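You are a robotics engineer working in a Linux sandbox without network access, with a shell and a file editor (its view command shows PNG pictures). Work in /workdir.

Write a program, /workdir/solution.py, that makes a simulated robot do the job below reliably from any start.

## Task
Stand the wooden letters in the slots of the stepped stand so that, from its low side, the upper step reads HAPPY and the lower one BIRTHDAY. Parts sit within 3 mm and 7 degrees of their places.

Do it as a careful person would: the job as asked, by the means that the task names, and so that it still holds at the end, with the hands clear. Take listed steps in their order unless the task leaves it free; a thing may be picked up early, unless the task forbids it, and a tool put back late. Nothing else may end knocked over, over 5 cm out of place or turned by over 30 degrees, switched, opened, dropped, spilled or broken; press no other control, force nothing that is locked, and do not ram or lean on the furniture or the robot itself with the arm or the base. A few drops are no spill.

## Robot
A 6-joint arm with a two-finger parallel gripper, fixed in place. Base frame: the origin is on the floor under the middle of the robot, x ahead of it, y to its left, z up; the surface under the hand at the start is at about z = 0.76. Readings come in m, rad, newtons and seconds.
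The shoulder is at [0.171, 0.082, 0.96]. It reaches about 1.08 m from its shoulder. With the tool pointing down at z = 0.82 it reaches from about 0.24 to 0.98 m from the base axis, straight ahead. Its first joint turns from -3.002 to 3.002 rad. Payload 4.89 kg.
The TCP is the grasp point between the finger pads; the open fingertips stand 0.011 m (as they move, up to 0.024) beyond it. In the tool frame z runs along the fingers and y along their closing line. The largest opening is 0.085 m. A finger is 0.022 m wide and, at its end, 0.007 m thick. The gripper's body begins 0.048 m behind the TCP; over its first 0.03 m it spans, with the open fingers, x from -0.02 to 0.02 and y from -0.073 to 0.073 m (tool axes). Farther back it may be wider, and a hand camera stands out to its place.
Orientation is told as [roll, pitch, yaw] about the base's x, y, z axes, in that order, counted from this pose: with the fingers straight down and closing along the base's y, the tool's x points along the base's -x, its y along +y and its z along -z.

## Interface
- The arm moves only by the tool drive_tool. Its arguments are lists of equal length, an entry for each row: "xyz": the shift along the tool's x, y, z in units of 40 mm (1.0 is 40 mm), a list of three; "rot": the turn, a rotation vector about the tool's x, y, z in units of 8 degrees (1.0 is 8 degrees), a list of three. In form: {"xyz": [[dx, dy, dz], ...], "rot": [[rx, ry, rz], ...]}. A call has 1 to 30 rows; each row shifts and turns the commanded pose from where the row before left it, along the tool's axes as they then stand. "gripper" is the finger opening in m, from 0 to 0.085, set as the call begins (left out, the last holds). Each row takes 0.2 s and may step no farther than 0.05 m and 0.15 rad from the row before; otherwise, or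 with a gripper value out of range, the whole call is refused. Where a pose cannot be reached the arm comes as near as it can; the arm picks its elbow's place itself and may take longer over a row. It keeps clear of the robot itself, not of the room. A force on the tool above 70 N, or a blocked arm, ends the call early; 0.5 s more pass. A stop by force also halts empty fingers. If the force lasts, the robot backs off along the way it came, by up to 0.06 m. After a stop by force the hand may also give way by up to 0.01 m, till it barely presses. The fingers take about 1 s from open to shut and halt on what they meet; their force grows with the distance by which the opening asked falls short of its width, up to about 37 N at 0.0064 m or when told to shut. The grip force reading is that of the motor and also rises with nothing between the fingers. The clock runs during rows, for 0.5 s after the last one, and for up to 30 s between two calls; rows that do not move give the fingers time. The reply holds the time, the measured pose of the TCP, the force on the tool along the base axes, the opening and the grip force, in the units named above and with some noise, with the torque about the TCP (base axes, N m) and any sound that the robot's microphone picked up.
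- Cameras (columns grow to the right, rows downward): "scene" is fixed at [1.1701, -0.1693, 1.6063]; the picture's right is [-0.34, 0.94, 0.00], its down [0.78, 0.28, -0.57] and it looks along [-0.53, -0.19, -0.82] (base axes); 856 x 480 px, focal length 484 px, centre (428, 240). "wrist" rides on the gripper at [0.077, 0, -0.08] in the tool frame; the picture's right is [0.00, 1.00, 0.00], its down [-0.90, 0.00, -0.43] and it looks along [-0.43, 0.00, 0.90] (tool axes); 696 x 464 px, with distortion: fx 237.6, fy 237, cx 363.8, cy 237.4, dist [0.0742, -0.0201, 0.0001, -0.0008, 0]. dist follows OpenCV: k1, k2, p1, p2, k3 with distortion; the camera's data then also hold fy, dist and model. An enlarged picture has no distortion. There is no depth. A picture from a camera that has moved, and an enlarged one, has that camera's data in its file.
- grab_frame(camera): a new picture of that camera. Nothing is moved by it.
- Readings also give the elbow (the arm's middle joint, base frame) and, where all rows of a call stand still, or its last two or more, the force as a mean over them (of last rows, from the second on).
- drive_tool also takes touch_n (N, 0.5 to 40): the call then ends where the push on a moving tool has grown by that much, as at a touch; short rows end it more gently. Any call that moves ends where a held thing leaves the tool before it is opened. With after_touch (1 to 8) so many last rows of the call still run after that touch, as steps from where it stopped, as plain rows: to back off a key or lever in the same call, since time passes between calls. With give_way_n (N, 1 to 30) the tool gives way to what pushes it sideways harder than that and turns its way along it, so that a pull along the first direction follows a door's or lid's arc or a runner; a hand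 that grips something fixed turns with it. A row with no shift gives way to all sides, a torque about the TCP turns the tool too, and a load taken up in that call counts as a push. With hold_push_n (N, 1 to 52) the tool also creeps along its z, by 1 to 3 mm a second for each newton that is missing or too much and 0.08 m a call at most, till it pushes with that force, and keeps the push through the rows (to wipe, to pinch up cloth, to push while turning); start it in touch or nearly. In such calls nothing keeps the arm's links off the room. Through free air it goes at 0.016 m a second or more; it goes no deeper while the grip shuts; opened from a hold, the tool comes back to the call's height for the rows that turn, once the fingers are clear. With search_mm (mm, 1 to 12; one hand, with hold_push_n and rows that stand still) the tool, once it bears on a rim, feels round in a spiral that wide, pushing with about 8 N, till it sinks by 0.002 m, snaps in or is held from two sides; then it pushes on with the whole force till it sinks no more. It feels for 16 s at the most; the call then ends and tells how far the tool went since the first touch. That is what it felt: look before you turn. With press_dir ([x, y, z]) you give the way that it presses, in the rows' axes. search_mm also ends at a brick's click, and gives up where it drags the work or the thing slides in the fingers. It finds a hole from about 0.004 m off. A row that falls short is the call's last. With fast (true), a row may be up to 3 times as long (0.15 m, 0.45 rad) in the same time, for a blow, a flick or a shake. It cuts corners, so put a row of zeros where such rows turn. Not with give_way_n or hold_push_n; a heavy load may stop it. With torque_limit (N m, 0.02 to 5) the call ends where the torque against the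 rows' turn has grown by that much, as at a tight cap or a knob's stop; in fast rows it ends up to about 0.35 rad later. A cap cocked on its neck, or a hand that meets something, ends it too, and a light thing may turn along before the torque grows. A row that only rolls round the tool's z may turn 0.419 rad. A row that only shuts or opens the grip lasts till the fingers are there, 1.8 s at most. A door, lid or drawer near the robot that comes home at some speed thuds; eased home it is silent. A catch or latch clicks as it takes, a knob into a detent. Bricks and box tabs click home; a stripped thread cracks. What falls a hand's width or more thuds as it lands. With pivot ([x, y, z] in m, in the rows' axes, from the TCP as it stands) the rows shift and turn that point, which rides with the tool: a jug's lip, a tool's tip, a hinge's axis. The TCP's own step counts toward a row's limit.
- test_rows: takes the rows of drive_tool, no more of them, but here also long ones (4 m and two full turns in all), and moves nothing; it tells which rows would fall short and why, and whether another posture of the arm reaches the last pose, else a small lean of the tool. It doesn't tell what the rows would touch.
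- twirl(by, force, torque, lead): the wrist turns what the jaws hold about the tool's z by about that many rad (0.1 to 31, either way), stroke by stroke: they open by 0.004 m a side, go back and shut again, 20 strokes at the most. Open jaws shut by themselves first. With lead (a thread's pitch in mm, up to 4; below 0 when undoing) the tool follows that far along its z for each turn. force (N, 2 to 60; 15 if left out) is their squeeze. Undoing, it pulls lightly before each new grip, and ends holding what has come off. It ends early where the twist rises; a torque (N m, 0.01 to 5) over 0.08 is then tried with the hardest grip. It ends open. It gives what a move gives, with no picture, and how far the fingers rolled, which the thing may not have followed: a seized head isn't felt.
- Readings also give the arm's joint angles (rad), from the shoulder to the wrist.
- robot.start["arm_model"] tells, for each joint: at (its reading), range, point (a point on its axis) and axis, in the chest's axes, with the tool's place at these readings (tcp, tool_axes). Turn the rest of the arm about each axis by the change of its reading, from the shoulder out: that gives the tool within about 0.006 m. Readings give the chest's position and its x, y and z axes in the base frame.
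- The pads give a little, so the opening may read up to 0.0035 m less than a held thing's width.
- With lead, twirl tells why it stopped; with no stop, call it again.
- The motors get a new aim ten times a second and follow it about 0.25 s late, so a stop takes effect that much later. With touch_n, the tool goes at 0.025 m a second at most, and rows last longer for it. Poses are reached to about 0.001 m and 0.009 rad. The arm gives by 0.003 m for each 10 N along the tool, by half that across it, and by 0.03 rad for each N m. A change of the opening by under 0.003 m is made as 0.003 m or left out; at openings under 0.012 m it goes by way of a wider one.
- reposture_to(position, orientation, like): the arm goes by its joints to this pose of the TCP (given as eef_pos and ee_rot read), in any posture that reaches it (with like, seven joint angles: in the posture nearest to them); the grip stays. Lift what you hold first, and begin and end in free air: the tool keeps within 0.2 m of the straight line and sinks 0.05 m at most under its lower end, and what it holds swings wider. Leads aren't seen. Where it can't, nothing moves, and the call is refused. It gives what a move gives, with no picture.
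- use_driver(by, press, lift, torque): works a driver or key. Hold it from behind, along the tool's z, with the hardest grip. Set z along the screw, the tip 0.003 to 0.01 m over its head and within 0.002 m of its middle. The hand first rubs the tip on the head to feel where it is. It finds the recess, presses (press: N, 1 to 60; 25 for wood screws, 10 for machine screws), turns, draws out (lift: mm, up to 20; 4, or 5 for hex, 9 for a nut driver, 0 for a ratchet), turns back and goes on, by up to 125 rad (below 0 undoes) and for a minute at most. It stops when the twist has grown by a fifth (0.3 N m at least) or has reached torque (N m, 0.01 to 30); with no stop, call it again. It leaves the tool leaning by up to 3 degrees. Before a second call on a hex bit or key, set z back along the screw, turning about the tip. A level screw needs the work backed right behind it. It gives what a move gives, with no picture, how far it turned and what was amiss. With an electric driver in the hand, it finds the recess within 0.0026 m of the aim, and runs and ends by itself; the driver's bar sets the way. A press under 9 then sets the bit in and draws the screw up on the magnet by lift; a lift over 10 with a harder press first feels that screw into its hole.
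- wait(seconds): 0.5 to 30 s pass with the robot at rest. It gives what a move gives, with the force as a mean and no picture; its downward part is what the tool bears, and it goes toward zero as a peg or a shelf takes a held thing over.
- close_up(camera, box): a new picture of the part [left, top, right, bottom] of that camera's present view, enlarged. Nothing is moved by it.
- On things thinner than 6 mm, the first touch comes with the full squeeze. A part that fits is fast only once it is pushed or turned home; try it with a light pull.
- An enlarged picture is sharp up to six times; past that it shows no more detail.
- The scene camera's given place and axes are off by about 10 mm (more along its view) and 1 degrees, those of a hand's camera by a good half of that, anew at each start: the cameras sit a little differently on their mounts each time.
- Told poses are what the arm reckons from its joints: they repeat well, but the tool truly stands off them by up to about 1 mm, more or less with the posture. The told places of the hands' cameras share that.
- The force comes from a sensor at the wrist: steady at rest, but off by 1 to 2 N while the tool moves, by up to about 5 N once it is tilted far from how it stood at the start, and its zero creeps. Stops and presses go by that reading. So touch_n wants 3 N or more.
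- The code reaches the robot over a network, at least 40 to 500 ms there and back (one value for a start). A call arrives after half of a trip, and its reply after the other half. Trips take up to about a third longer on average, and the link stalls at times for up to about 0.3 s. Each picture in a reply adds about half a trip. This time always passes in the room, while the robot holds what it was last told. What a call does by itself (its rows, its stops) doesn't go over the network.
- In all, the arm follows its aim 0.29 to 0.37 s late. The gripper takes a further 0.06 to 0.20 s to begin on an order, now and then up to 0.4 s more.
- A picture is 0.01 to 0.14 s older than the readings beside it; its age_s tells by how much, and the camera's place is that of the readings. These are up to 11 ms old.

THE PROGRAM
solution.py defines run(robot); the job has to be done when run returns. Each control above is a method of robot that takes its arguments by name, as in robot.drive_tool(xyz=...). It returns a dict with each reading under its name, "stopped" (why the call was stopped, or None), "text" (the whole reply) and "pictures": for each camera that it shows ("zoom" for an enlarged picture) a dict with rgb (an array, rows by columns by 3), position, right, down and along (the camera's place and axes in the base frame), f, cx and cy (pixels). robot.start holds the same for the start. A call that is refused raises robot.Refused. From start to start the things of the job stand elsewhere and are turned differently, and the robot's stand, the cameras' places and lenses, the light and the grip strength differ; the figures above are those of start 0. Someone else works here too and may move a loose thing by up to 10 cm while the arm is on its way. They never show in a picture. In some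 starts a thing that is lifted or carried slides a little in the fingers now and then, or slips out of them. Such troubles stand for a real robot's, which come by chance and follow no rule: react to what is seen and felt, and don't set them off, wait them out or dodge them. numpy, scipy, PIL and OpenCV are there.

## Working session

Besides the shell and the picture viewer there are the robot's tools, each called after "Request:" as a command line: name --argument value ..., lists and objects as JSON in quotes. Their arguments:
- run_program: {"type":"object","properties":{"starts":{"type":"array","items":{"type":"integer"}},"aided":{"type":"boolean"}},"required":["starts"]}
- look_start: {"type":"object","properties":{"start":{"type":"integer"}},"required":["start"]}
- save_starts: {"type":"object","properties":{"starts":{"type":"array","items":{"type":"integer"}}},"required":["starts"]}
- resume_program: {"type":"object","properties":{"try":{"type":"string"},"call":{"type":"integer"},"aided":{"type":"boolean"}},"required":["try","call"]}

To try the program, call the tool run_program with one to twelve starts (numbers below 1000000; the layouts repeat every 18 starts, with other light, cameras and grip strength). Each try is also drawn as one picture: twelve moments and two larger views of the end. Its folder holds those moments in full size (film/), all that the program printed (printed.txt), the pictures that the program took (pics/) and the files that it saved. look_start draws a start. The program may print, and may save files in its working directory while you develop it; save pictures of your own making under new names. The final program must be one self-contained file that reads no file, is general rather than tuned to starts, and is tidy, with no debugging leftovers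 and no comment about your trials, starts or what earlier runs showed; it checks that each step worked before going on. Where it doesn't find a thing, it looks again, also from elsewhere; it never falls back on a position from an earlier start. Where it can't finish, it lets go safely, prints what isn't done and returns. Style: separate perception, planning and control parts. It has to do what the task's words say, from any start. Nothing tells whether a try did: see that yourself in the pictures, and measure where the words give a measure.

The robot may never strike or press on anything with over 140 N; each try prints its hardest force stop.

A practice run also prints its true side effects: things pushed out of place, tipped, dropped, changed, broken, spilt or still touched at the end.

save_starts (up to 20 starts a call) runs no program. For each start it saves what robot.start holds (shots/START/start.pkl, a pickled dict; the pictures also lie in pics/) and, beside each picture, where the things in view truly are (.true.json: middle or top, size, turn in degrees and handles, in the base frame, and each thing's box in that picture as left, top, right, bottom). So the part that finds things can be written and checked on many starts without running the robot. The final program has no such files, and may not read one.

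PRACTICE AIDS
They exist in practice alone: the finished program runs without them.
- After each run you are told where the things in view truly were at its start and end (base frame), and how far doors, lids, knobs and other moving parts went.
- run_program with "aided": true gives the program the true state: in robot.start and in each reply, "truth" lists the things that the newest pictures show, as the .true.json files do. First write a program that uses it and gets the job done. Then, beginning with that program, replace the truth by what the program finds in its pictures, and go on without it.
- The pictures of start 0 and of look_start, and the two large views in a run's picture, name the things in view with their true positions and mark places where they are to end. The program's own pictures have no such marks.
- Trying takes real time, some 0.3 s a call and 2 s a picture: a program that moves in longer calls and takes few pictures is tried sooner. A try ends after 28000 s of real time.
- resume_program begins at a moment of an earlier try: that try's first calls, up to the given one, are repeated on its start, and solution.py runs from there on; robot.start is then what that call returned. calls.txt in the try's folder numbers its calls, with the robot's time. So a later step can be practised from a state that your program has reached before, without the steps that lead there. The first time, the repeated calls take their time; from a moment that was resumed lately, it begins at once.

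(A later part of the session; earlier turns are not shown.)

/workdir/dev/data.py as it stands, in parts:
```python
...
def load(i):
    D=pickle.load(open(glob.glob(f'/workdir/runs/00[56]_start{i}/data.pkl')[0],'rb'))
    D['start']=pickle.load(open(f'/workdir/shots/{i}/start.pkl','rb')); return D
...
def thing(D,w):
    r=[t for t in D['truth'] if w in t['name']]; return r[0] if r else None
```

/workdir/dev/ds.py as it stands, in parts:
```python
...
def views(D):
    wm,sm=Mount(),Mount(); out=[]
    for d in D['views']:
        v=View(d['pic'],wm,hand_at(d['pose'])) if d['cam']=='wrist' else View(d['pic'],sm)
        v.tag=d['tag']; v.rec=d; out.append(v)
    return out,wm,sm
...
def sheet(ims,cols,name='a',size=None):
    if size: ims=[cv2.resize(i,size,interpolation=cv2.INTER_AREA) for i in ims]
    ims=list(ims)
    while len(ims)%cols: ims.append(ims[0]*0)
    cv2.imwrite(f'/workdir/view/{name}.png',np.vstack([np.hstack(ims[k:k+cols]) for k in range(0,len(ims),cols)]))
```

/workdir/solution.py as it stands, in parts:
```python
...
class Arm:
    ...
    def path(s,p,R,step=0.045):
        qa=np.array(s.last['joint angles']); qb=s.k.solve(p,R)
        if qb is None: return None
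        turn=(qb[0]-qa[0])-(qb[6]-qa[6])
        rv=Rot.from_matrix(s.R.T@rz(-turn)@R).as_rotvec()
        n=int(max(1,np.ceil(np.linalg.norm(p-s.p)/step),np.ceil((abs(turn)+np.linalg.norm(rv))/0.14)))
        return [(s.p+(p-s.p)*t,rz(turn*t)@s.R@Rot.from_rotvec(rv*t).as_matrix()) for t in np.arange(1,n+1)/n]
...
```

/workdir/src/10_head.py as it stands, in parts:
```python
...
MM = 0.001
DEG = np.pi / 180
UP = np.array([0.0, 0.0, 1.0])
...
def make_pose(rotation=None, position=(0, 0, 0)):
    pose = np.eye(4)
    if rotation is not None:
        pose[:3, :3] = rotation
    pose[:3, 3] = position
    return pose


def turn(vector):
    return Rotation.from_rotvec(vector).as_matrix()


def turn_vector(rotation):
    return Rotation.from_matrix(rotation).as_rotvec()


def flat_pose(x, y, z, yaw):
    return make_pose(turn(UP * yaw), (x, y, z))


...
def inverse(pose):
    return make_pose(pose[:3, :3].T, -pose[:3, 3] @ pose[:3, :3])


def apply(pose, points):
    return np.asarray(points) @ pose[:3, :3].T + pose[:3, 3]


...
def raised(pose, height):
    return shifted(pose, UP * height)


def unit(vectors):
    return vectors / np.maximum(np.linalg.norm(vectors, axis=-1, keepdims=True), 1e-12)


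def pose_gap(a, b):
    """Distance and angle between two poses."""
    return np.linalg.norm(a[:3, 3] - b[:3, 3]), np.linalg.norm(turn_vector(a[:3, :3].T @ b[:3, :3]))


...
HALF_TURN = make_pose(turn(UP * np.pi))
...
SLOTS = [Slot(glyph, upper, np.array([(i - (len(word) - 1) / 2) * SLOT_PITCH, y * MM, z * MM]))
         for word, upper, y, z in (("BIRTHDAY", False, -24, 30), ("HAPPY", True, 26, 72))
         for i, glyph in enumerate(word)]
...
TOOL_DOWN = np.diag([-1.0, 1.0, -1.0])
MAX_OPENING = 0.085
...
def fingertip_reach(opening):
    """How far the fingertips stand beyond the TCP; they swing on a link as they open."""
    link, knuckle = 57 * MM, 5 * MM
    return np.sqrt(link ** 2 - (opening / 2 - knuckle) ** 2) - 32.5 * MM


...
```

```bash
cd /workdir && cat dev/data.py dev/ds.py dev/build.sh dev/t_cal.py dev/t_col.py && cat solution.py | tail -90
```

```text
import pickle,glob,numpy as np
def load(i):
    D=pickle.load(open(glob.glob(f'/workdir/runs/00[56]_start{i}/data.pkl')[0],'rb'))
    D['start']=pickle.load(open(f'/workdir/shots/{i}/start.pkl','rb')); return D
NAME=dict(red='H',yellow='A',blue='P',green='Y',orange='B',teal='I',pink='R',purple='T',white='D')
def letters(D): return [(NAME[t['name'].split()[0]],np.array(t['centre']),np.radians(t['yaw'])) for t in D['truth'] if 'wooden' in t['name']]
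def thing(D,w):
    r=[t for t in D['truth'] if w in t['name']]; return r[0] if r else None
import sys; sys.path.insert(0,'/workdir/dev')
from lib import *
import lib, pickle, time
from data import load, letters, thing
def hand_at(pose,opening=0.085):
    T=make_pose(pose[1],pose[0]); return [b.grown(0.004).placed(T) for b in finger_boxes(opening)+HAND_BODY[:1]]
def views(D):
    wm,sm=Mount(),Mount(); out=[]
    for d in D['views']:
        v=View(d['pic'],wm,hand_at(d['pose'])) if d['cam']=='wrist' else View(d['pic'],sm)
        v.tag=d['tag']; v.rec=d; out.append(v)
    return out,wm,sm
def true_stand(D):
    t=thing(D,'stand'); return flat_pose(*t['centre'][:2],0.76,np.radians(t['yaw']))
def true_letters(D): return [(g,flat_pose(c[0],c[1],0.76,y)) for g,c,y in letters(D)]
def draw(v,items,im=None,r=10):
    im=v.rgb[:,:,::-1].copy() if im is None else im
    for shape,pose in items:
        for u in v.edges_of(shape,pose)[1]: cv2.circle(im,tuple(np.round(u*16).astype(int)),r,(0,255,0),-1,cv2.LINE_AA,4)
    return im
def sheet(ims,cols,name='a',size=None):
    if size: ims=[cv2.resize(i,size,interpolation=cv2.INTER_AREA) for i in ims]
    ims=list(ims)
    while len(ims)%cols: ims.append(ims[0]*0)
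    cv2.imwrite(f'/workdir/view/{name}.png',np.vstack([np.hstack(ims[k:k+cols]) for k in range(0,len(ims),cols)]))
#!/bin/bash
cd /workdir; cat src/[0-9]*.py > dev/lib.py
from ds import *
cal={}
for i in range(18):
    D=load(i); V,wm,sm=views(D); S=[v for v in V if v.tag[0]=='stand']; T0=true_stand(D); t=time.time()
    T=align(STAND,T0,S,[0.01,0.01,0.003,0.001,0.001,0.05],[8,6,4,3,2,1.5,1,0.7,0.5,0.5],mount_spread=[0.006]*3+[0.01]*3)
    sc=[v for v in V if v.tag[0]=='scene']
    print(i,len(S),np.round((T[:3,3]-T0[:3,3])*1000,1),round(np.degrees(yaw_of(T)-yaw_of(T0)),2),np.round(wm.offset[:3,3]*1000,1),np.round(turn_vector(wm.offset[:3,:3])*1000,1),[round(float(edge_support(STAND,T,[v])),2) for v in S],round(time.time()-t,2))
    cal[i]=(T,wm.offset)
pickle.dump(cal,open('/workdir/dev/cal.pkl','wb'))
print([(v.rec['box'],v.focal,v.centre.tolist()) for v in V[:3]])
from ds import *
cal=pickle.load(open('/workdir/dev/cal.pkl','rb'))
S={g:[] for g in list(OUTLINES)+['table','stand']}; tiles=[]
for i in range(18):
    if i in (3,5,9): continue
    D=load(i); V,wm,sm=views(D); T,wm.offset=cal[i]; L=true_letters(D)
    W=[v for v in V if v.tag[0] in('tile','stand')]
    tb=[]
    for v in W:
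        X,Y=np.meshgrid(np.arange(-0.5,0.5,0.006),np.arange(-0.14,0.14,0.006)); P=apply(T,np.c_[X.ravel(),Y.ravel(),0*X.ravel()]); P=P[(P[:,0]-P[:,1])>(T[0,3]-T[1,3])-0.18]
        ok=v.shows(P,[b.grown(0.003).placed(T) for b in STAND_BOXES]+[LETTER_BOX.grown(0.003).placed(p) for g,p in L])
        if ok.sum()>10: tb.append(sample(v.smooth,v.project(P[ok])[None])[0])
        P=apply(T,np.c_[np.arange(-0.18,0.18,0.003),np.full(120,-0.039),np.full(120,0.03)]); ok=v.shows(P,[LETTER_BOX.grown(0.003).placed(p) for g,p in L])
        v.st=sample(v.smooth,v.project(P[ok])[None])[0] if ok.sum() else np.zeros((0,3))
    print(i,np.median(np.vstack(tb),0).round(),'per view G:',[int(np.median(t[:,1])) for t in tb])
    ref=np.median(np.vstack(tb),0); S['table'].append(np.vstack(tb)[::20]/ref); S['stand'].append(np.vstack([v.st for v in W])/ref)
    for k,(g,p) in enumerate(L):
        for v in W:
            sh=SHAPES[g]; P=sh.paint[sh.sees(sh.paint,apply(inverse(p),v.eye))]; P=apply(p,P)
            ok=v.shows(P,[LETTER_BOX.grown(0.002).placed(q) for j,(h,q) in enumerate(L) if j!=k]+[b.placed(T) for b in STAND_BOXES])
            if ok.sum()>5: S[g].append(sample(v.smooth,v.project(P[ok])[None])[0]/ref)
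S={g:np.vstack(s) for g,s in S.items()}; pickle.dump(S,open('/workdir/dev/col.pkl','wb'))
col=dict(H=(0,0,255),A=(0,255,255),P=(255,60,0),Y=(0,200,0),B=(0,128,255),I=(200,200,0),R=(200,130,255),T=(200,0,140),D=(255,255,255),table=(60,100,130),stand=(90,90,90))
a=np.zeros((800,800,3),np.uint8); b=a.copy()
for g in ['table','stand']+list(OUTLINES):
    s=np.log(S[g][np.random.default_rng(0).integers(len(S[g]),size=12000 if g=='table' else 2500)]+0.04)
    x=s[:,0]-s[:,1]; y=s[:,2]-s[:,1]; l=s[:,1]
    a[np.clip(500-y*220,0,799).astype(int),np.clip(400+x*220,0,799).astype(int)]=col[g]
    b[np.clip(250-l*220,0,799).astype(int),np.clip(400+x*220,0,799).astype(int)]=col[g]
for im,y0 in ((a,500),(b,250)):
    for k in np.arange(-2,2.1,0.5):
        cv2.putText(im,str(k),(int(400+k*220)-10,795),0,0.4,(255,255,255)); cv2.putText(im,str(k),(0,int(y0-k*220)+4),0,0.4,(255,255,255))
sheet([a,b],2)
        if rho<0.3: return None
        q1=np.arctan2(W[1],W[0])-np.arcsin(s.side/rho)
        u=np.array([np.cos(q1),np.sin(q1),0]); n=np.array([-u[1],u[0],0])
        a5=np.cross(z,n); a5/=np.linalg.norm(a5)
        W1=W-s.wrist*a5; r,h=W1@u,W1[2]
        c=(r*r+h*h-s.upper**2-s.fore**2)/(2*s.upper*s.fore)
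        if c>np.cos(0.2): return None
        q3=np.arccos(c); q2=np.arctan2(r,h)-np.arctan2(s.fore*np.sin(q3),s.upper+s.fore*c)
        q4=q2+q3-np.arctan2(-a5[2],a5@u); q5=np.arccos(z@n)
        q6=np.arctan2(-R[:,0]@np.cross(z,a5),-R[:,0]@a5)
        if abs(q6)>2.93: return None
        return np.array([q1,q2,0,q3,q4,q5,q6])
class Arm:
    def __init__(s,robot):
        s.r=robot; s.last=robot.start; s.p,s.R=pose_of(robot.start); s.k=Kin(robot.start)
    def path(s,p,R,step=0.045):
        qa=np.array(s.last['joint angles']); qb=s.k.solve(p,R)
        if qb is None: return None
        turn=(qb[0]-qa[0])-(qb[6]-qa[6])
        rv=Rot.from_matrix(s.R.T@rz(-turn)@R).as_rotvec()
        n=int(max(1,np.ceil(np.linalg.norm(p-s.p)/step),np.ceil((abs(turn)+np.linalg.norm(rv))/0.14)))
        return [(s.p+(p-s.p)*t,rz(turn*t)@s.R@Rot.from_rotvec(rv*t).as_matrix()) for t in np.arange(1,n+1)/n]
    def go(s,p,R,step=0.045,quiet=False,**kw):
        p=np.array(p,float); P=s.path(p,R,step)
        if P is None: print('unreachable',p); return None
        xyz=[];rot=[];pc,Rc=s.p,s.R
        for pi,Ri in P:
            xyz.append((Rc.T@(pi-pc)/0.04).tolist()); rot.append((Rot.from_matrix(Rc.T@Ri).as_rotvec()/np.radians(8)).tolist()); pc,Rc=pi,Ri
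        for k in range(0,len(P),30):
            s.last=s.r.drive_tool(xyz=xyz[k:k+30],rot=rot[k:k+30],**kw)
            if s.last['stopped']: break
        s.p,s.R=p,R
        mp,mR=pose_of(s.last); e=Rot.from_matrix(mR@R.T).as_rotvec()
        q=s.k.solve(mp,mR)
        if not quiet: print('go',np.round(p,4),'err',np.round((mp-p)*1000,1),np.round(e*1000,1),s.last['stopped'],s.last['clock'],'dq',None if q is None else np.round(abs(q-s.last['joint angles']).max(),3))
        if s.last['stopped'] or np.linalg.norm(mp-p)>0.004 or np.linalg.norm(e)>0.025:
            print(s.last['text']); s.p,s.R=mp,mR
        return s.last
CAM=np.array([0.077,0,-0.08])
def px_of(pic,P):
    d=np.atleast_2d(P)-pic['position']; x=d@pic['right']; y=d@pic['down']; z=d@pic['along']
    x=x/z;y=y/z
    if 'dist' in pic:
        k1,k2=pic['dist'][:2]; r2=x*x+y*y; g=1+k1*r2+k2*r2*r2; x=x*g;y=y*g
    return np.c_[pic['cx']+pic['f']*x,pic['cy']+pic['f']*y]
WR=dict(right=np.array([0,1.,0]),down=np.array([-0.9026,0,-0.4305]),along=np.array([-0.4305,0,0.9026]))
def wrist_cam(p,R): return dict(position=p+R@CAM,right=R@WR['right'],down=R@WR['down'],along=R@WR['along'],f=237.6,cx=363.8,cy=237.4,dist=[0.0742,-0.0201])
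def zoom_on(robot,a,P,zoom,out,tag):
    u=px_of(wrist_cam(*pose_of(a.last)),np.array(P))[0]
    w,h=348/zoom,232/zoom
    u=np.clip(u,[w,h],[696-w,464-h]); box=[int(u[0]-w),int(u[1]-h),int(u[0]+w),int(u[1]+h)]
    r=robot.close_up(camera='wrist',box=box)
    out.append(dict(tag=tag,pic=r['pictures']['zoom'],pose=pose_of(a.last),truth=r.get('truth'),text=r['text'],box=box))
def scene_zoom(robot,a,P,zoom,out,tag):
    u=px_of(robot.start['pictures']['scene'],np.array(P))[0]
    w,h=428/zoom,240/zoom
    u=np.clip(u,[w,h],[856-w,480-h]); box=[int(u[0]-w),int(u[1]-h),int(u[0]+w),int(u[1]+h)]
    r=robot.close_up(camera='scene',box=box)
    out.append(dict(tag=tag,pic=r['pictures']['zoom'],pose=pose_of(a.last),truth=r.get('truth'),text=r['text'],box=box,scene=True))
def run(robot):
    a=Arm(robot); out=[]; seen={}
    def note(r):
        for t in r.get('truth') or []: seen[(t['name'],tuple(t['centre']))]=t
    def shot(cam,box,tag):
        r=robot.close_up(camera=cam,box=box); note(r)
        out.append(dict(tag=tag,pic=r['pictures']['zoom'],pose=pose_of(a.last),box=box,cam=cam,q=a.last['joint angles']))
    note(robot.start)
    st=[t for t in robot.start['truth'] if 'stand' in t['name']][0]
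    c=np.array(st['centre']); bear=np.arctan2(c[1],c[0]-0.06)
    a.go([a.p[0],a.p[1],1.12],a.R,quiet=True)
    for k in (-48,-24,0,24,48):
        b=bear+np.radians(k)
        a.go([0.06+0.64*np.cos(b),0.64*np.sin(b),1.12],down(b,-np.radians(10)),quiet=True); a.last=robot.wait(seconds=0.5)
        shot('wrist',[0,0,696,464],('wide',k))
        shot('wrist',[30,40,378,272],('tile',k)); shot('wrist',[350,40,698-2,272],('tile',k))
        if k==48:
            for box in ([0,0,428,240],[428,0,856,240],[0,240,428,480],[428,240,856,480]): shot('scene',box,('scene',0))
    ax=bear+(np.radians(st['yaw'])-bear)%np.pi
    out_dir=np.array([np.cos(bear),np.sin(bear),0])
    for yaw,lean in ((ax,0),(ax,25),(ax-np.pi/2,20),(ax-np.pi/2,-5),(ax-np.pi,0),(ax-np.pi,25)):
        R=Rot.from_rotvec(np.radians(lean)*np.cross(out_dir,[0,0,1])).as_matrix()@down(yaw)
        d=R@WR['along']*0.96-0.28*(R@WR['down'])
        cam=c-d*(1.10-c[2])/-d[2]; p=cam-R@CAM; p[2]=max(p[2],1.02)
        for _ in range(20):
            if a.k.solve(p,R) is not None: break
            p=p-0.01*out_dir
        if a.go(p,R,quiet=True) is None: continue
        a.last=robot.wait(seconds=0.5)
        zoom_on(robot,a,c,1.9,out,('stand',lean)); out[-1]['cam']='wrist'; note(out[-1])
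    pickle.dump(dict(views=out,truth=list(seen.values())),open('data.pkl','wb'))
```

View /workdir/start0/pics/000_scene.png

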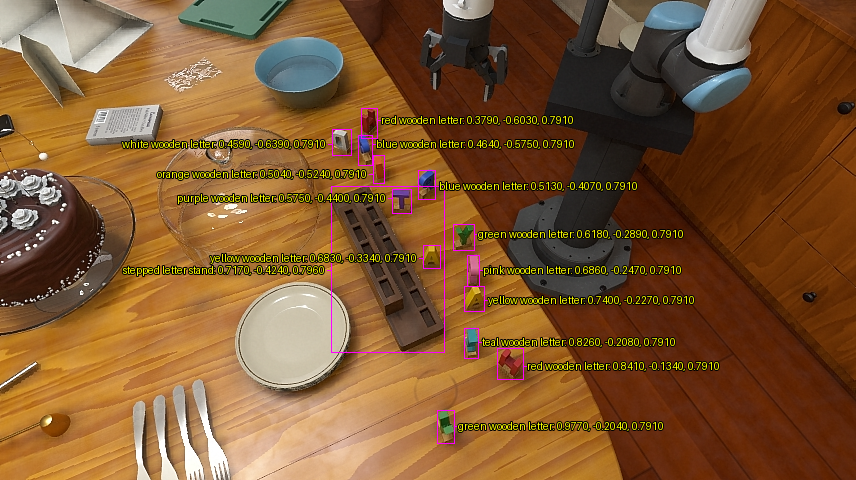

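```bash
cd /workdir/dev && cat > t_show.py <<'E'
from ds import *
i=int(sys.argv[1]); D=load(i); V,wm,sm=views(D)
W=[v for v in V if v.tag[0] in sys.argv[2:]]
sheet([v.rgb[:,:,::-1] for v in W],3,size=(580,384))
E
python3 t_show.py 11 wide scene; sed -n 1,12p /workdir/runs/006_start11/calls.txt | cut -c1-200
```

```text
1 1.1 s drive_tool
2 5.5 s drive_tool
3 6.6 s wait
4 6.7 s close_up
5 6.8 s close_up
6 6.9 s close_up
7 8.9 s drive_tool
8 10.0 s wait
9 10.1 s close_up
10 10.2 s close_up
11 10.3 s close_up
12 12.4 s drive_tool
```

View /workdir/view/a.png

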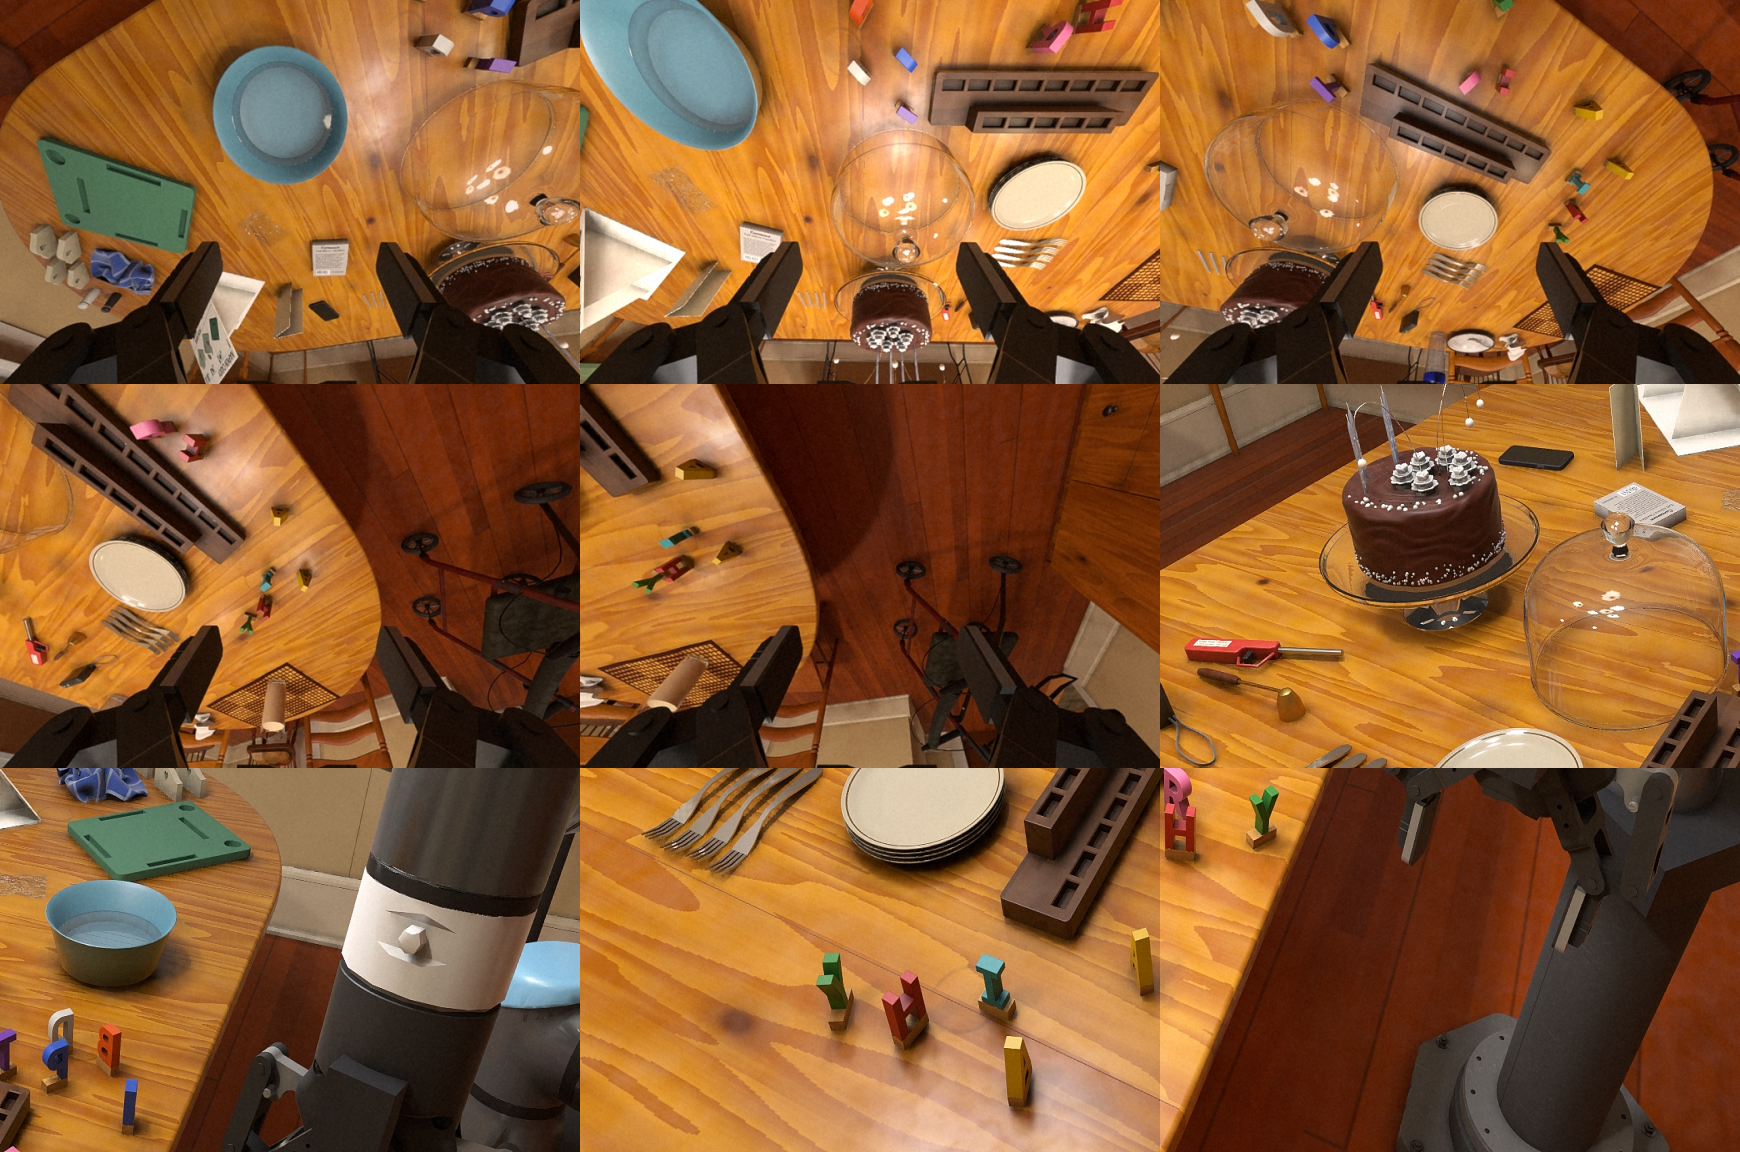

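```bash
cd /workdir && cat > src/50_kin.py <<'E'


# ======================================================================================
# Planning
# ======================================================================================

class Kinematics:
    """Closed-form joint angles of the arm in its elbow-up posture."""
    MIN_ELBOW, MAX_ROLL, MAX_SWING = 0.22, 2.9, 1.9

    def __init__(self, start):
        model, chest = start["arm_model"], np.array(start["chest position"])
        points, axes = np.array(model["point"]) + chest, np.array(model["axis"])
        self.base = points[0]
        self.upper = np.linalg.norm(np.cross(points[3] - points[1], axes[1]))
        self.fore = np.linalg.norm(np.cross(points[4] - points[3], axes[1]))
        self.side = (points[5] - points[0]) @ axes[1]
        self.wrist = abs((points[6] - points[5]) @ axes[5])
        self.hand = (model["tcp"] + chest - points[5]) @ axes[6]

    def solve(self, pose):
        """Swing of the first joint, roll of the last, and points along wrist and forearm; None if out of reach."""
        x, z = pose[:3, 0], pose[:3, 2]
        centre = pose[:3, 3] - self.hand * z - self.base
        distance = np.hypot(*centre[:2])
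        if distance < 0.3:
            return None
        swing = np.arctan2(centre[1], centre[0]) - np.arcsin(self.side / distance)
        ahead, left = np.array([np.cos(swing), np.sin(swing), 0]), np.array([-np.sin(swing), np.cos(swing), 0])
        link = unit(np.cross(z, left))
        end = centre - self.wrist * link
        out, up = end @ ahead, end[2]
        bend = (out ** 2 + up ** 2 - self.upper ** 2 - self.fore ** 2) / (2 * self.upper * self.fore)
        roll = np.arctan2(-x @ np.cross(z, link), -x @ link)
        if not (-0.85 < bend < np.cos(self.MIN_ELBOW) and abs(roll) < self.MAX_ROLL
                and abs(swing) < self.MAX_SWING and abs(z @ left) < 0.9):
            return None
        lift = np.arctan2(out, up) - np.arctan2(self.fore * np.sqrt(1 - bend ** 2), self.upper + self.fore * bend)
        elbow = self.upper * (np.sin(lift) * ahead + np.cos(lift) * UP)
        forearm = np.linspace(out * ahead + up * UP, elbow, 5)
        return swing, roll, self.base + np.vstack([centre, end, forearm])

    def reaches(self, *poses):
        return all(self.solve(pose) is not None for pose in poses)

    def line(self, start, goal, stride, twist=0.13):
        """Poses along a straight way whose turn keeps the last joint within its range."""
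        a, b = self.solve(start), self.solve(goal)
        spin = 0.0 if a is None or b is None else (b[0] - a[0]) - (b[1] - a[1])
        if abs(spin) < 1:
            spin = 0.0
        rest = turn_vector(start[:3, :3].T @ turn(-UP * spin) @ goal[:3, :3])
        shift = goal[:3, 3] - start[:3, 3]
        count = int(np.ceil(max(1, np.linalg.norm(shift) / stride, (abs(spin) + np.linalg.norm(rest)) / twist)))
        return [make_pose(turn(UP * spin * share) @ start[:3, :3] @ turn(rest * share), start[:3, 3] + shift * share)
                for share in np.arange(1, count + 1) / count]
E
cat > src/70_arm.py <<'E'


# ======================================================================================
# Control
# ======================================================================================

class Setback(Exception):
    """A step did not go as planned."""


class Arm:
    """Moves the tool and works the fingers, and checks where they got to."""
    ROW_SHIFT, ROW_TURN, MAX_ROWS = 0.04, 8 * DEG, 30

    def __init__(self, robot):
        self.robot, self.reading = robot, robot.start
        self.kinematics = Kinematics(robot.start)

    @property
    def pose(self):
        rotation = Rotation.from_euler("xyz", self.reading["ee_rot"]).as_matrix()
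        return make_pose(rotation @ TOOL_DOWN, self.reading["eef_pos"])

    @property
    def opening(self):
        return float(np.clip(self.reading["grip_width"], 0, MAX_OPENING))

    def drive(self, poses, **options):
        """Runs through the poses from where the tool stands. Returns why it stopped early, or None."""
        steps = [inverse(a) @ b for a, b in zip([self.pose] + poses, poses)]
        for first in range(0, len(steps), self.MAX_ROWS):
            rows = steps[first:first + self.MAX_ROWS]
            self.reading = self.robot.drive_tool(
                xyz=[(row[:3, 3] / self.ROW_SHIFT).tolist() for row in rows],
                rot=[(turn_vector(row[:3, :3]) / self.ROW_TURN).tolist() for row in rows], **options)
            if self.reading["stopped"]:
                return self.reading["stopped"]
        return None

    def move(self, *stations, stride=0.04, within=8 * MM):
        """Goes in straight lines through the stations and ends at the last one."""
        goal = stations[-1]
        for _ in range(4):
            poses = [self.pose]
            for station in stations:
                poses += self.kinematics.line(poses[-1], station, stride) + [station]
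            stop = self.drive(poses[1:])
            if stop:
                raise Setback(f"the arm was stopped: {stop}")
            distance, angle = pose_gap(self.pose, goal)
            if distance < within and angle < 0.006 + 3 * within:
                return
            stations = [goal]
        if distance > within + 2 * MM or angle > 0.04:
            raise Setback("the arm did not get to where it was sent")

    def feel_towards(self, goal, force):
        """Creeps to the goal and stops at a touch. Returns why it stopped early, or None."""
        return self.drive(self.kinematics.line(self.pose, goal, 2 * MM), touch_n=force)

    def grip(self, opening):
        self.drive([self.pose] * 3, gripper=float(opening))
E
cat > dev/exp1.py <<'E'
import pickle
def run(robot):
    arm=Arm(robot); out=[]
    T=robot.start['truth']; st=[t for t in T if 'stand' in t['name']][0]; print(st)
    S=flat_pose(*st['centre'][:2],0.76,st['yaw']*DEG)
    def shot(tag,box):
        r=robot.close_up(camera='wrist',box=box); out.append(dict(tag=tag,pic=r['pictures']['zoom'],pose=arm.pose,truth=r['truth'],opening=arm.opening))
        return r['truth']
    t=[t for t in T if 'purple' in t['name']][0]; print(t)
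    L=flat_pose(*t['centre'][:2],0.76,t['yaw']*DEG)
    G=make_pose(TOOL_DOWN,(0,0,0.033+fingertip_reach(0.015)))
    if not arm.kinematics.reaches(L@G): L=L@HALF_TURN
    arm.grip(0.03); arm.move(raised(L@G,0.15)); arm.move(raised(L@G,0.05),within=0.0005); shot('pre',[277,170,451,286])
    arm.move(L@G,stride=0.015,within=0.0005); shot('open',[277,200,451,316])
    arm.grip(0); print(arm.reading['text']); shot('closed',[277,200,451,316]); shot('closedwide',[0,0,696,464])
    arm.move(raised(L@G,0.15)); shot('up',[277,200,451,316])
    seat=SLOTS[3].seat(S)
    if not arm.kinematics.reaches(seat@G): seat=seat@HALF_TURN
    arm.move(raised(seat@G,0.13)); arm.move(raised(seat@G,0.02),within=0.0005); shot('low',[277,200,451,316]); shot('lowwide',[0,0,696,464])
    for dx,dy in [(0,0),(1,0),(-1,0),(2,0),(-2,0),(3,0),(-3,0),(0,1),(0,-1),(0,2),(0,-2),(0,3),(0,-3),(0,0)]:
        P=seat@make_pose(position=(dx*MM,dy*MM,0))@G
        arm.move(raised(P,0.016),within=0.0003); f0=np.array(arm.reading['force'])
        stop=arm.feel_towards(raised(P,-0.006),6)
        e=apply(inverse(seat@G),arm.pose[:3,3])*1000
        tr=shot(('ins',dx,dy),[190,140,538,372]); s=[t for t in tr if 'stand' in t['name']][0]; l=[t for t in tr if 'purple' in t['name']][0]
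        print(dx,dy,np.round(e,1),np.round((arm.reading['force']-f0)@seat[:3,:3],1),stop and stop[:30],np.round(apply(inverse(seat),l['centre'])*1000,1),l.get('tilt'),np.round(apply(inverse(S),s['centre'])*1000,1)[:2])
        if (dx,dy)==(0,0): print(arm.reading['text'])
        last=arm.pose
        arm.move(raised(arm.pose,0.022))
    arm.feel_towards(raised(last,-0.004),6); arm.grip(0.024); arm.move(raised(arm.pose,0.08),stride=0.015); tr=shot('done',[190,100,538,332]); print([t for t in tr if 'purple' in t['name']])
    pickle.dump(out,open('data.pkl','wb'))
E
cat src/10_head.py src/20_view.py src/50_kin.py src/70_arm.py dev/exp1.py > solution.py; python3 -c "
import sys; sys.path.insert(0,'dev')
from data import *
for i in range(18):
    D=load(i); s=D['start']; c=thing(D,'stand')['centre']; p=s['eef_pos']; d=thing(D,'dome')['centre']; sc=s['pictures']['scene']['position']
    print(i,p,round(np.degrees(np.arctan2(p[1],p[0]-.06))),'stand',c[:2],round(np.degrees(np.arctan2(c[1],c[0]-.06))),round(np.hypot(c[0]-.06,c[1]),2),'dome',np.round(np.array(d)-c,3)[:2],'cam',np.round(np.array(sc)-c,2))
"
```

```text
0 [0.4845, -0.3522, 1.0433] -40 stand [0.717, -0.424] -33 0.78 dome [-0.017 -0.318] cam [0.45 0.25 0.81]
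1 [0.4968, -0.0758, 1.0512] -10 stand [0.439, -0.521] -54 0.64 dome [ 0.014 -0.327] cam [0.54 0.42 0.87]
2 [0.5447, -0.1257, 1.0551] -15 stand [0.778, -0.351] -26 0.8 dome [-0.042 -0.356] cam [-0.69 -0.14  0.97]
3 [0.4821, 0.1136, 1.0992] 15 stand [0.728, -0.317] -25 0.74 dome [ 0.008 -0.319] cam [0.6  0.36 0.83]
4 [0.3093, -0.4298, 1.1231] -60 stand [0.708, -0.34] -28 0.73 dome [-0.008 -0.331] cam [-0.14  0.72  0.82]
5 [0.3402, -0.3731, 1.1247] -53 stand [0.708, -0.411] -32 0.77 dome [-0.008 -0.331] cam [-0.62 -0.27  0.83]
6 [0.5486, 0.0234, 1.0492] 3 stand [0.729, -0.262] -21 0.72 dome [ 0.007 -0.303] cam [-0.59 -0.55  0.79]
7 [0.4992, -0.2553, 1.0765] -30 stand [0.68, -0.213] -19 0.66 dome [ 0.02  -0.317] cam [0.43 0.43 0.93]
8 [0.5361, -0.2779, 1.0465] -30 stand [0.697, -0.355] -29 0.73 dome [ 0.003 -0.317] cam [-0.12 -0.47  0.9 ]
9 [0.3027, -0.5569, 1.0565] -66 stand [0.697, -0.353] -29 0.73 dome [-0.032 -0.354] cam [0.18 0.57 0.8 ]
10 [0.5412, -0.3477, 1.0805] -36 stand [0.673, -0.375] -31 0.72 dome [-0.008 -0.332] cam [0.46 0.42 0.89]
11 [0.5615, 0.139, 1.0333] 15 stand [0.706, -0.217] -19 0.68 dome [-0.006 -0.313] cam [0.21 0.79 0.67]
12 [0.3522, -0.403, 1.0205] -54 stand [0.737, -0.242] -20 0.72 dome [-0.001 -0.323] cam [-0.2  -0.59  0.8 ]
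13 [0.3806, -0.3919, 1.0745] -51 stand [0.809, -0.231] -17 0.78 dome [-0.038 -0.37 ] cam [-0.44  0.53  0.89]
14 [0.6389, -0.0551, 1.1053] -5 stand [0.747, -0.304] -24 0.75 dome [-0.047 -0.368] cam [-0.6  -0.2   0.93]
15 [0.1912, -0.4512, 1.1262] -74 stand [0.627, -0.389] -34 0.69 dome [ 0.073 -0.353] cam [-0.28 -0.97  1.07]
16 [0.3456, -0.436, 1.0353] -57 stand [0.85, -0.285] -20 0.84 dome [-0.044 -0.351] cam [0.13 0.73 0.68]
17 [0.1725, -0.4851, 1.0812] -77 stand [0.606, -0.315] -30 0.63 dome [-0.012 -0.321] cam [-0.25 -0.55  0.91]
```

Request:
run_program --starts '[0]' --aided true

```text
start 0: the program ran to its end; ended at 148 s after 119 calls; force stops 0; side effects: none; picture: runs/007_start0/film.png
truly, at the start (base frame, m): stepped letter stand middle [0.717, -0.424, 0.796], turned -134.0 degrees; red wooden letter middle [0.379, -0.603, 0.791], turned 168.0 degrees; yellow wooden letter middle [0.74, -0.227, 0.791], turned -51.0 degrees; blue wooden letter middle [0.464, -0.575, 0.791], turned 44.0 degrees; blue wooden letter middle [0.513, -0.407, 0.791], turned -26.0 degrees; green wooden letter middle [0.977, -0.204, 0.791], turned 40.0 degrees; orange wooden letter middle [0.504, -0.524, 0.791], turned -147.0 degrees; teal wooden letter middle [0.826, -0.208, 0.791], turned -152.0 degrees; pink wooden letter middle [0.686, -0.247, 0.791], turned 23.0 degrees; purple wooden letter middle [0.575, -0.44, 0.791], turned -74.0 degrees; red wooden letter middle [0.841, -0.134, 0.791], turned -114.0 degrees; white wooden letter middle [0.459, -0.639, 0.791], turned -93.0 degrees; yellow wooden letter middle [0.683, -0.334, 0.791], turned -70.0 degrees; green wooden letter middle [0.618, -0.289, 0.791], turned 128.0 degrees
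truly, at the end (base frame, m): stepped letter stand middle [0.716, -0.423, 0.796], turned -134.0 degrees; yellow wooden letter middle [0.74, -0.227, 0.791], turned -51.0 degrees; blue wooden letter middle [0.464, -0.575, 0.791], turned 44.0 degrees; blue wooden letter middle [0.513, -0.407, 0.791], turned -26.0 degrees; green wooden letter middle [0.977, -0.204, 0.791], turned 40.0 degrees; orange wooden letter middle [0.504, -0.524, 0.791], turned -147.0 degrees; teal wooden letter middle [0.826, -0.208, 0.791], turned -152.0 degrees; pink wooden letter middle [0.686, -0.247, 0.791], turned 23.0 degrees; purple wooden letter middle [0.715, -0.391, 0.808], turned -134.0 degrees; red wooden letter middle [0.841, -0.134, 0.791], turned -114.0 degrees; white wooden letter middle [0.459, -0.639, 0.791], turned -93.0 degrees; yellow wooden letter middle [0.683, -0.334, 0.791], turned -70.0 degrees; green wooden letter middle [0.618, -0.289, 0.791], turned 128.0 degrees; side plate middle [0.919, -0.509, 0.789], turned -70.0 degrees; side plate middle [0.92, -0.509, 0.782], turned -43.0 degrees; side plate middle [0.919, -0.509, 0.776], turned -24.0 degrees
ft_torque: [0.01, -0.09, 0.0]
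grip_width: 0.0148
finger_force: 36.8
joint angles: [-0.716, 0.796, 0.0, 1.253, 2.047, 1.573, 1.623]
elbow: [0.2939, -0.194, 1.2569]
joints allow a turn about the tool's z of: [1.396, -4.538]
chest position: [-0.0001, -0.0001, 0.9603]
chest axes: [[1.0, 0.0, 0.0], [0.0, 1.0, 0.0], [0.0, 0.0, 1.0]]
stopped in row 12: the force on the tool changed by as much as was asked; the commanded pose now lies on the row's line, as far along as the tool got
1 0 [-0.9 -0.5 -8.6] [-0.3 -0.7 -0.2] stopped in row 7: the force on [ 0.3 -1.1 39. ] 0 [-0.  0.]
-1 0 [ 0.3  0.1 -9. ] [1.  0.3 0.9] stopped in row 7: the force on [-1.   0.4 40. ] 0 [-0.  0.]
2 0 [-1.1 -0.4 -8.8] [-0.2  0.2  1.1] stopped in row 7: the force on [ 1.1 -0.4 40. ] 0 [-0.  0.]
-2 0 [  2.5  -0.4 -11. ] [-0.5  0.1  0.7] stopped in row 6: the force on [-3.2 -0.3 42. ] 0 [-0.  0.]
3 0 [-2.3 -0.1 -9.8] [-2.2  0.9  1.5] stopped in row 7: the force on [ 1.1 -0.4 41. ] 0 [-0.  0.]
-3 0 [  3.3   0.1 -10.8] [0.3 0.3 1. ] stopped in row 6: the force on [-3.9  0.4 42. ] 0 [-0.  0.]
0 1 [ 0.3  0.6 -8.6] [-0.2 -1.1  0.7] stopped in row 7: the force on [-1.   0.4 40. ] 0 [-0.  0.]
0 -1 [-0.  -0.3  1.1] [0.1 0.1 0.9] stopped in row 11: the force o [-0.3 -0.4 30. ] 0 [-0.  0.]
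0 2 [  0.1   2.  -10.1] [ 0.2 -0.6  0.9] stopped in row 7: the force on [-1.   1.8 41. ] 0 [-0.  0.]
0 -2 [ 0.2 -1.6 -8. ] [ 0.7  2.  -0.8] stopped in row 7: the force on [-0.4 -1.8 39. ] 0 [-0.  -1.4]
0 3 [ -0.4   3.2 -10.9] [-0.3  0.5  1.4] stopped in row 6: the force on [-0.3  2.5 42. ] 0 [-0.  -1.4]
0 -3 [-0.1 -2.3 -8.9] [0.1 1.6 1.1] stopped in row 7: the force on [-0.4 -1.8 40. ] 0 [-0.  -1.4]
0 0 [-0.1 -0.2 -8.7] [-0.6  0.4  0.7] stopped in row 7: the force on [-0.3 -0.4 40. ] 0 [-0.  -1.4]
clock: 139.1
eef_pos: [0.7148, -0.3915, 0.8441]
ee_rot: [0.0, 0.002, -2.339]
force: [0.2, 0.2, 0.7]
ft_torque: [0.03, 0.02, 0.01]
grip_width: 0.0148
finger_force: 36.6
joint angles: [-0.716, 0.784, 0.0, 1.248, 2.032, 1.569, 1.623]
elbow: [0.291, -0.192, 1.2609]
joints allow a turn about the tool's z of: [1.396, -4.538]
chest position: [-0.0001, -0.0001, 0.9603]
chest axes: [[1.0, 0.0, 0.0], [0.0, 1.0, 0.0], [0.0, 0.0, 1.0]]
stopped in row 7: the force on the tool changed by as much as was asked; the commanded pose now lies on the row's line, as far along as the tool got
[{'name': 'purple wooden letter', 'centre': [0.715, -0.391, 0.808], 'size': [0.035, 0.015, 0.062], 'yaw': -134.0, 'tilt': 0, 'foot_top_z': [0.777, 0.838]}]
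```

```bash
cd /workdir && head -30 runs/007_start0/printed.txt | cut -c1-220; cd dev; ./build.sh; python3 -c "
from ds import *
o=pickle.load(open('../runs/007_start0/data.pkl','rb'))
print([x['tag'] for x in o])
sheet([o[k]['pic']['rgb'][:,:,::-1] for k in (0,1,2,3,4,5,7,8,-2)],3,size=(580,384))"
```

```text
{'name': 'stepped letter stand', 'centre': [0.717, -0.424, 0.796], 'size': [0.372, 0.088, 0.072], 'yaw': -134.0, 'tilt': 0, 'foot_top_z': [0.76, 0.832]}
{'name': 'purple wooden letter', 'centre': [0.575, -0.44, 0.791], 'size': [0.035, 0.015, 0.062], 'yaw': -74.0, 'tilt': 0, 'foot_top_z': [0.76, 0.821]}
clock: 17.3
eef_pos: [0.5751, -0.4403, 0.8174]
ee_rot: [-0.004, -0.002, -1.291]
force: [0.0, 0.4, 0.5]
mean force: [-0.09, 0.4, 0.56]
ft_torque: [-0.05, 0.01, -0.01]
grip_width: 0.0148
finger_force: 36.8
joint angles: [-0.906, 0.644, 0.0, 1.588, 2.231, 1.574, 0.386]
elbow: [0.2232, -0.1961, 1.3001]
joints allow a turn about the tool's z of: [2.618, -3.316]
chest position: [-0.0001, -0.0001, 0.9603]
chest axes: [[1.0, 0.0, 0.0], [0.0, 1.0, 0.0], [0.0, 0.0, 1.0]]
0 0 [-0.4  0.2  1.1] [ 0.4 -0.   1.2] stopped in row 12: the force o [-0.3 -0.4 30. ] 0 [-0.  0.]
clock: 36.4
eef_pos: [0.7149, -0.3919, 0.8343]
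ee_rot: [-0.002, -0.002, -2.339]
force: [-0.4, -0.3, 1.3]
ft_torque: [0.01, -0.09, 0.0]
grip_width: 0.0148
finger_force: 36.8
joint angles: [-0.716, 0.796, 0.0, 1.253, 2.047, 1.573, 1.623]
elbow: [0.2939, -0.194, 1.2569]
joints allow a turn about the tool's z of: [1.396, -4.538]
chest position: [-0.0001, -0.0001, 0.9603]
chest axes: [[1.0, 0.0, 0.0], [0.0, 1.0, 0.0], [0.0, 0.0, 1.0]]
stopped in row 12: the force on the tool changed by as much as was asked; the commanded pose now lies on the row's line, as far along as the tool got
1 0 [-0.9 -0.5 -8.6] [-0.3 -0.7 -0.2] stopped in row 7: the force on [ 0.3 -1.1 39. ] 0 [-0.  0.]
['pre', 'open', 'closed', 'closedwide', 'up', 'low', 'lowwide', ('ins', 0, 0), ('ins', 1, 0), ('ins', -1, 0), ('ins', 2, 0), ('ins', -2, 0), ('ins', 3, 0), ('ins', -3, 0), ('ins', 0, 1), ('ins', 0, -1), ('ins', 0, 2), ('ins', 0, -2), ('ins', 0, 3), ('ins', 0, -3), ('ins', 0, 0), 'done']
```

View /workdir/view/a.png

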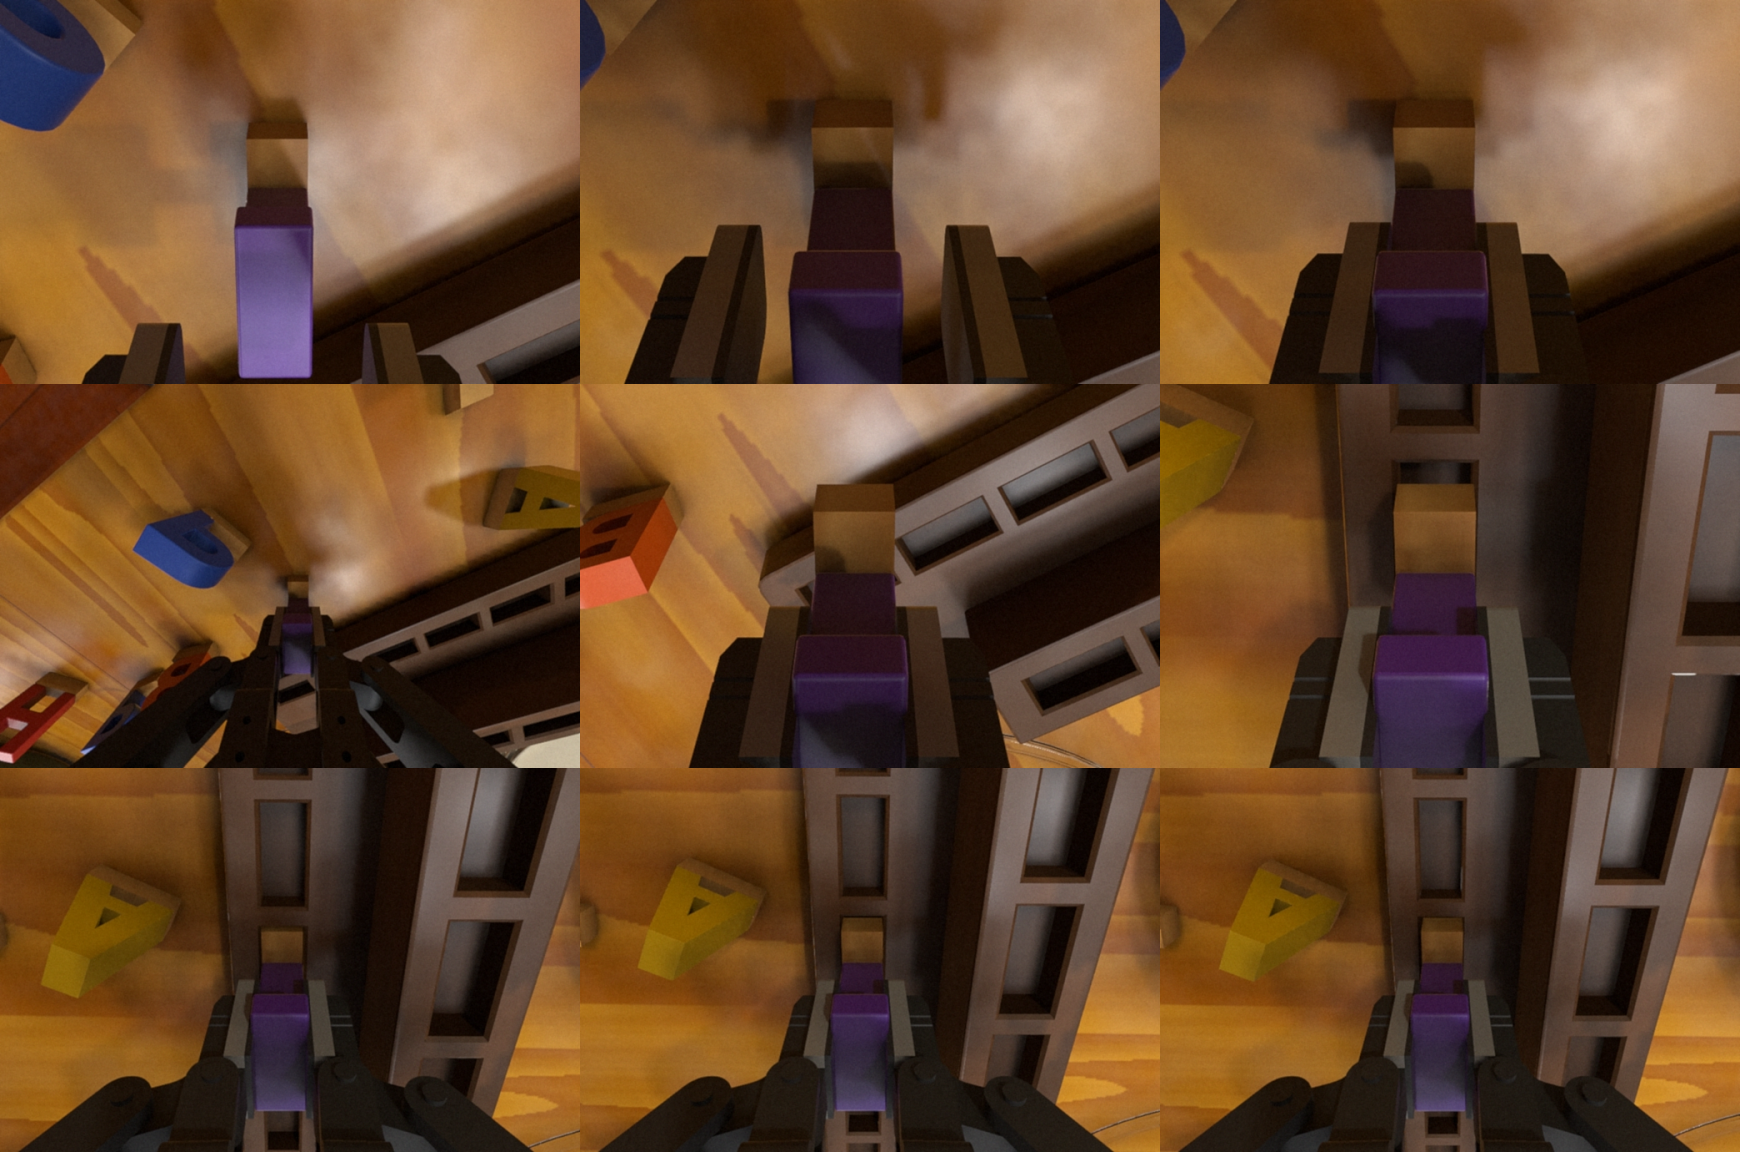

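```bash
cd /workdir && python3 - <<'E'
s=open('dev/exp1.py').read()
a=s.index("    for dx,dy in"); b=s.index("    arm.feel_towards(raised(last")
new='''    for mode in ('t12','give','search'):
      for dx,dy in [(1,0),(-1,0),(2,0),(-2,0),(0,1),(0,-1),(0,0)]:
        P=seat@make_pose(position=(dx*MM,dy*MM,0))@G
        arm.move(raised(P,0.016),within=0.0003); f0=np.array(arm.reading['force']); c0=arm.reading['clock']
        if mode=='t12': stop=arm.feel_towards(raised(P,-0.001),14)
        if mode=='give': stop=arm.drive(arm.kinematics.line(arm.pose,raised(P,-0.001),0.001),touch_n=10,give_way_n=1.5)
        if mode=='search':
            arm.feel_towards(raised(P,-0.001),4); stop=arm.drive([arm.pose]*3,hold_push_n=8,search_mm=3); stop=arm.reading['text'].split('\\n')[-1]
        e=apply(inverse(seat@G),arm.pose[:3,3])*1000
        tr=shot(('ins',mode,dx,dy),[190,140,538,372]); s=[t for t in tr if 'stand' in t['name']][0]; l=[t for t in tr if 'purple' in t['name']][0]
        print(mode,dx,dy,np.round(e,1),np.round((arm.reading['force']-f0)@seat[:3,:3],1),round(arm.reading['clock']-c0),stop and stop[:(150 if mode=='search' else 20)],l['centre'][2],l.get('tilt'),np.round(apply(inverse(S),s['centre'])*1000,1)[:2])
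        last=arm.pose
        arm.move(raised(arm.pose,0.022))
'''
open('dev/exp2.py','w').write(s[:a]+new.replace("print(arm.reading['text'])","")+s[b:])
E
sed -i "s/print(arm.reading\['text'\]); //; s/; print(st)//; s/; print(t)$//" dev/exp2.py
cat src/10_head.py src/20_view.py src/50_kin.py src/70_arm.py dev/exp2.py > solution.py
```

```text
(no output)
```

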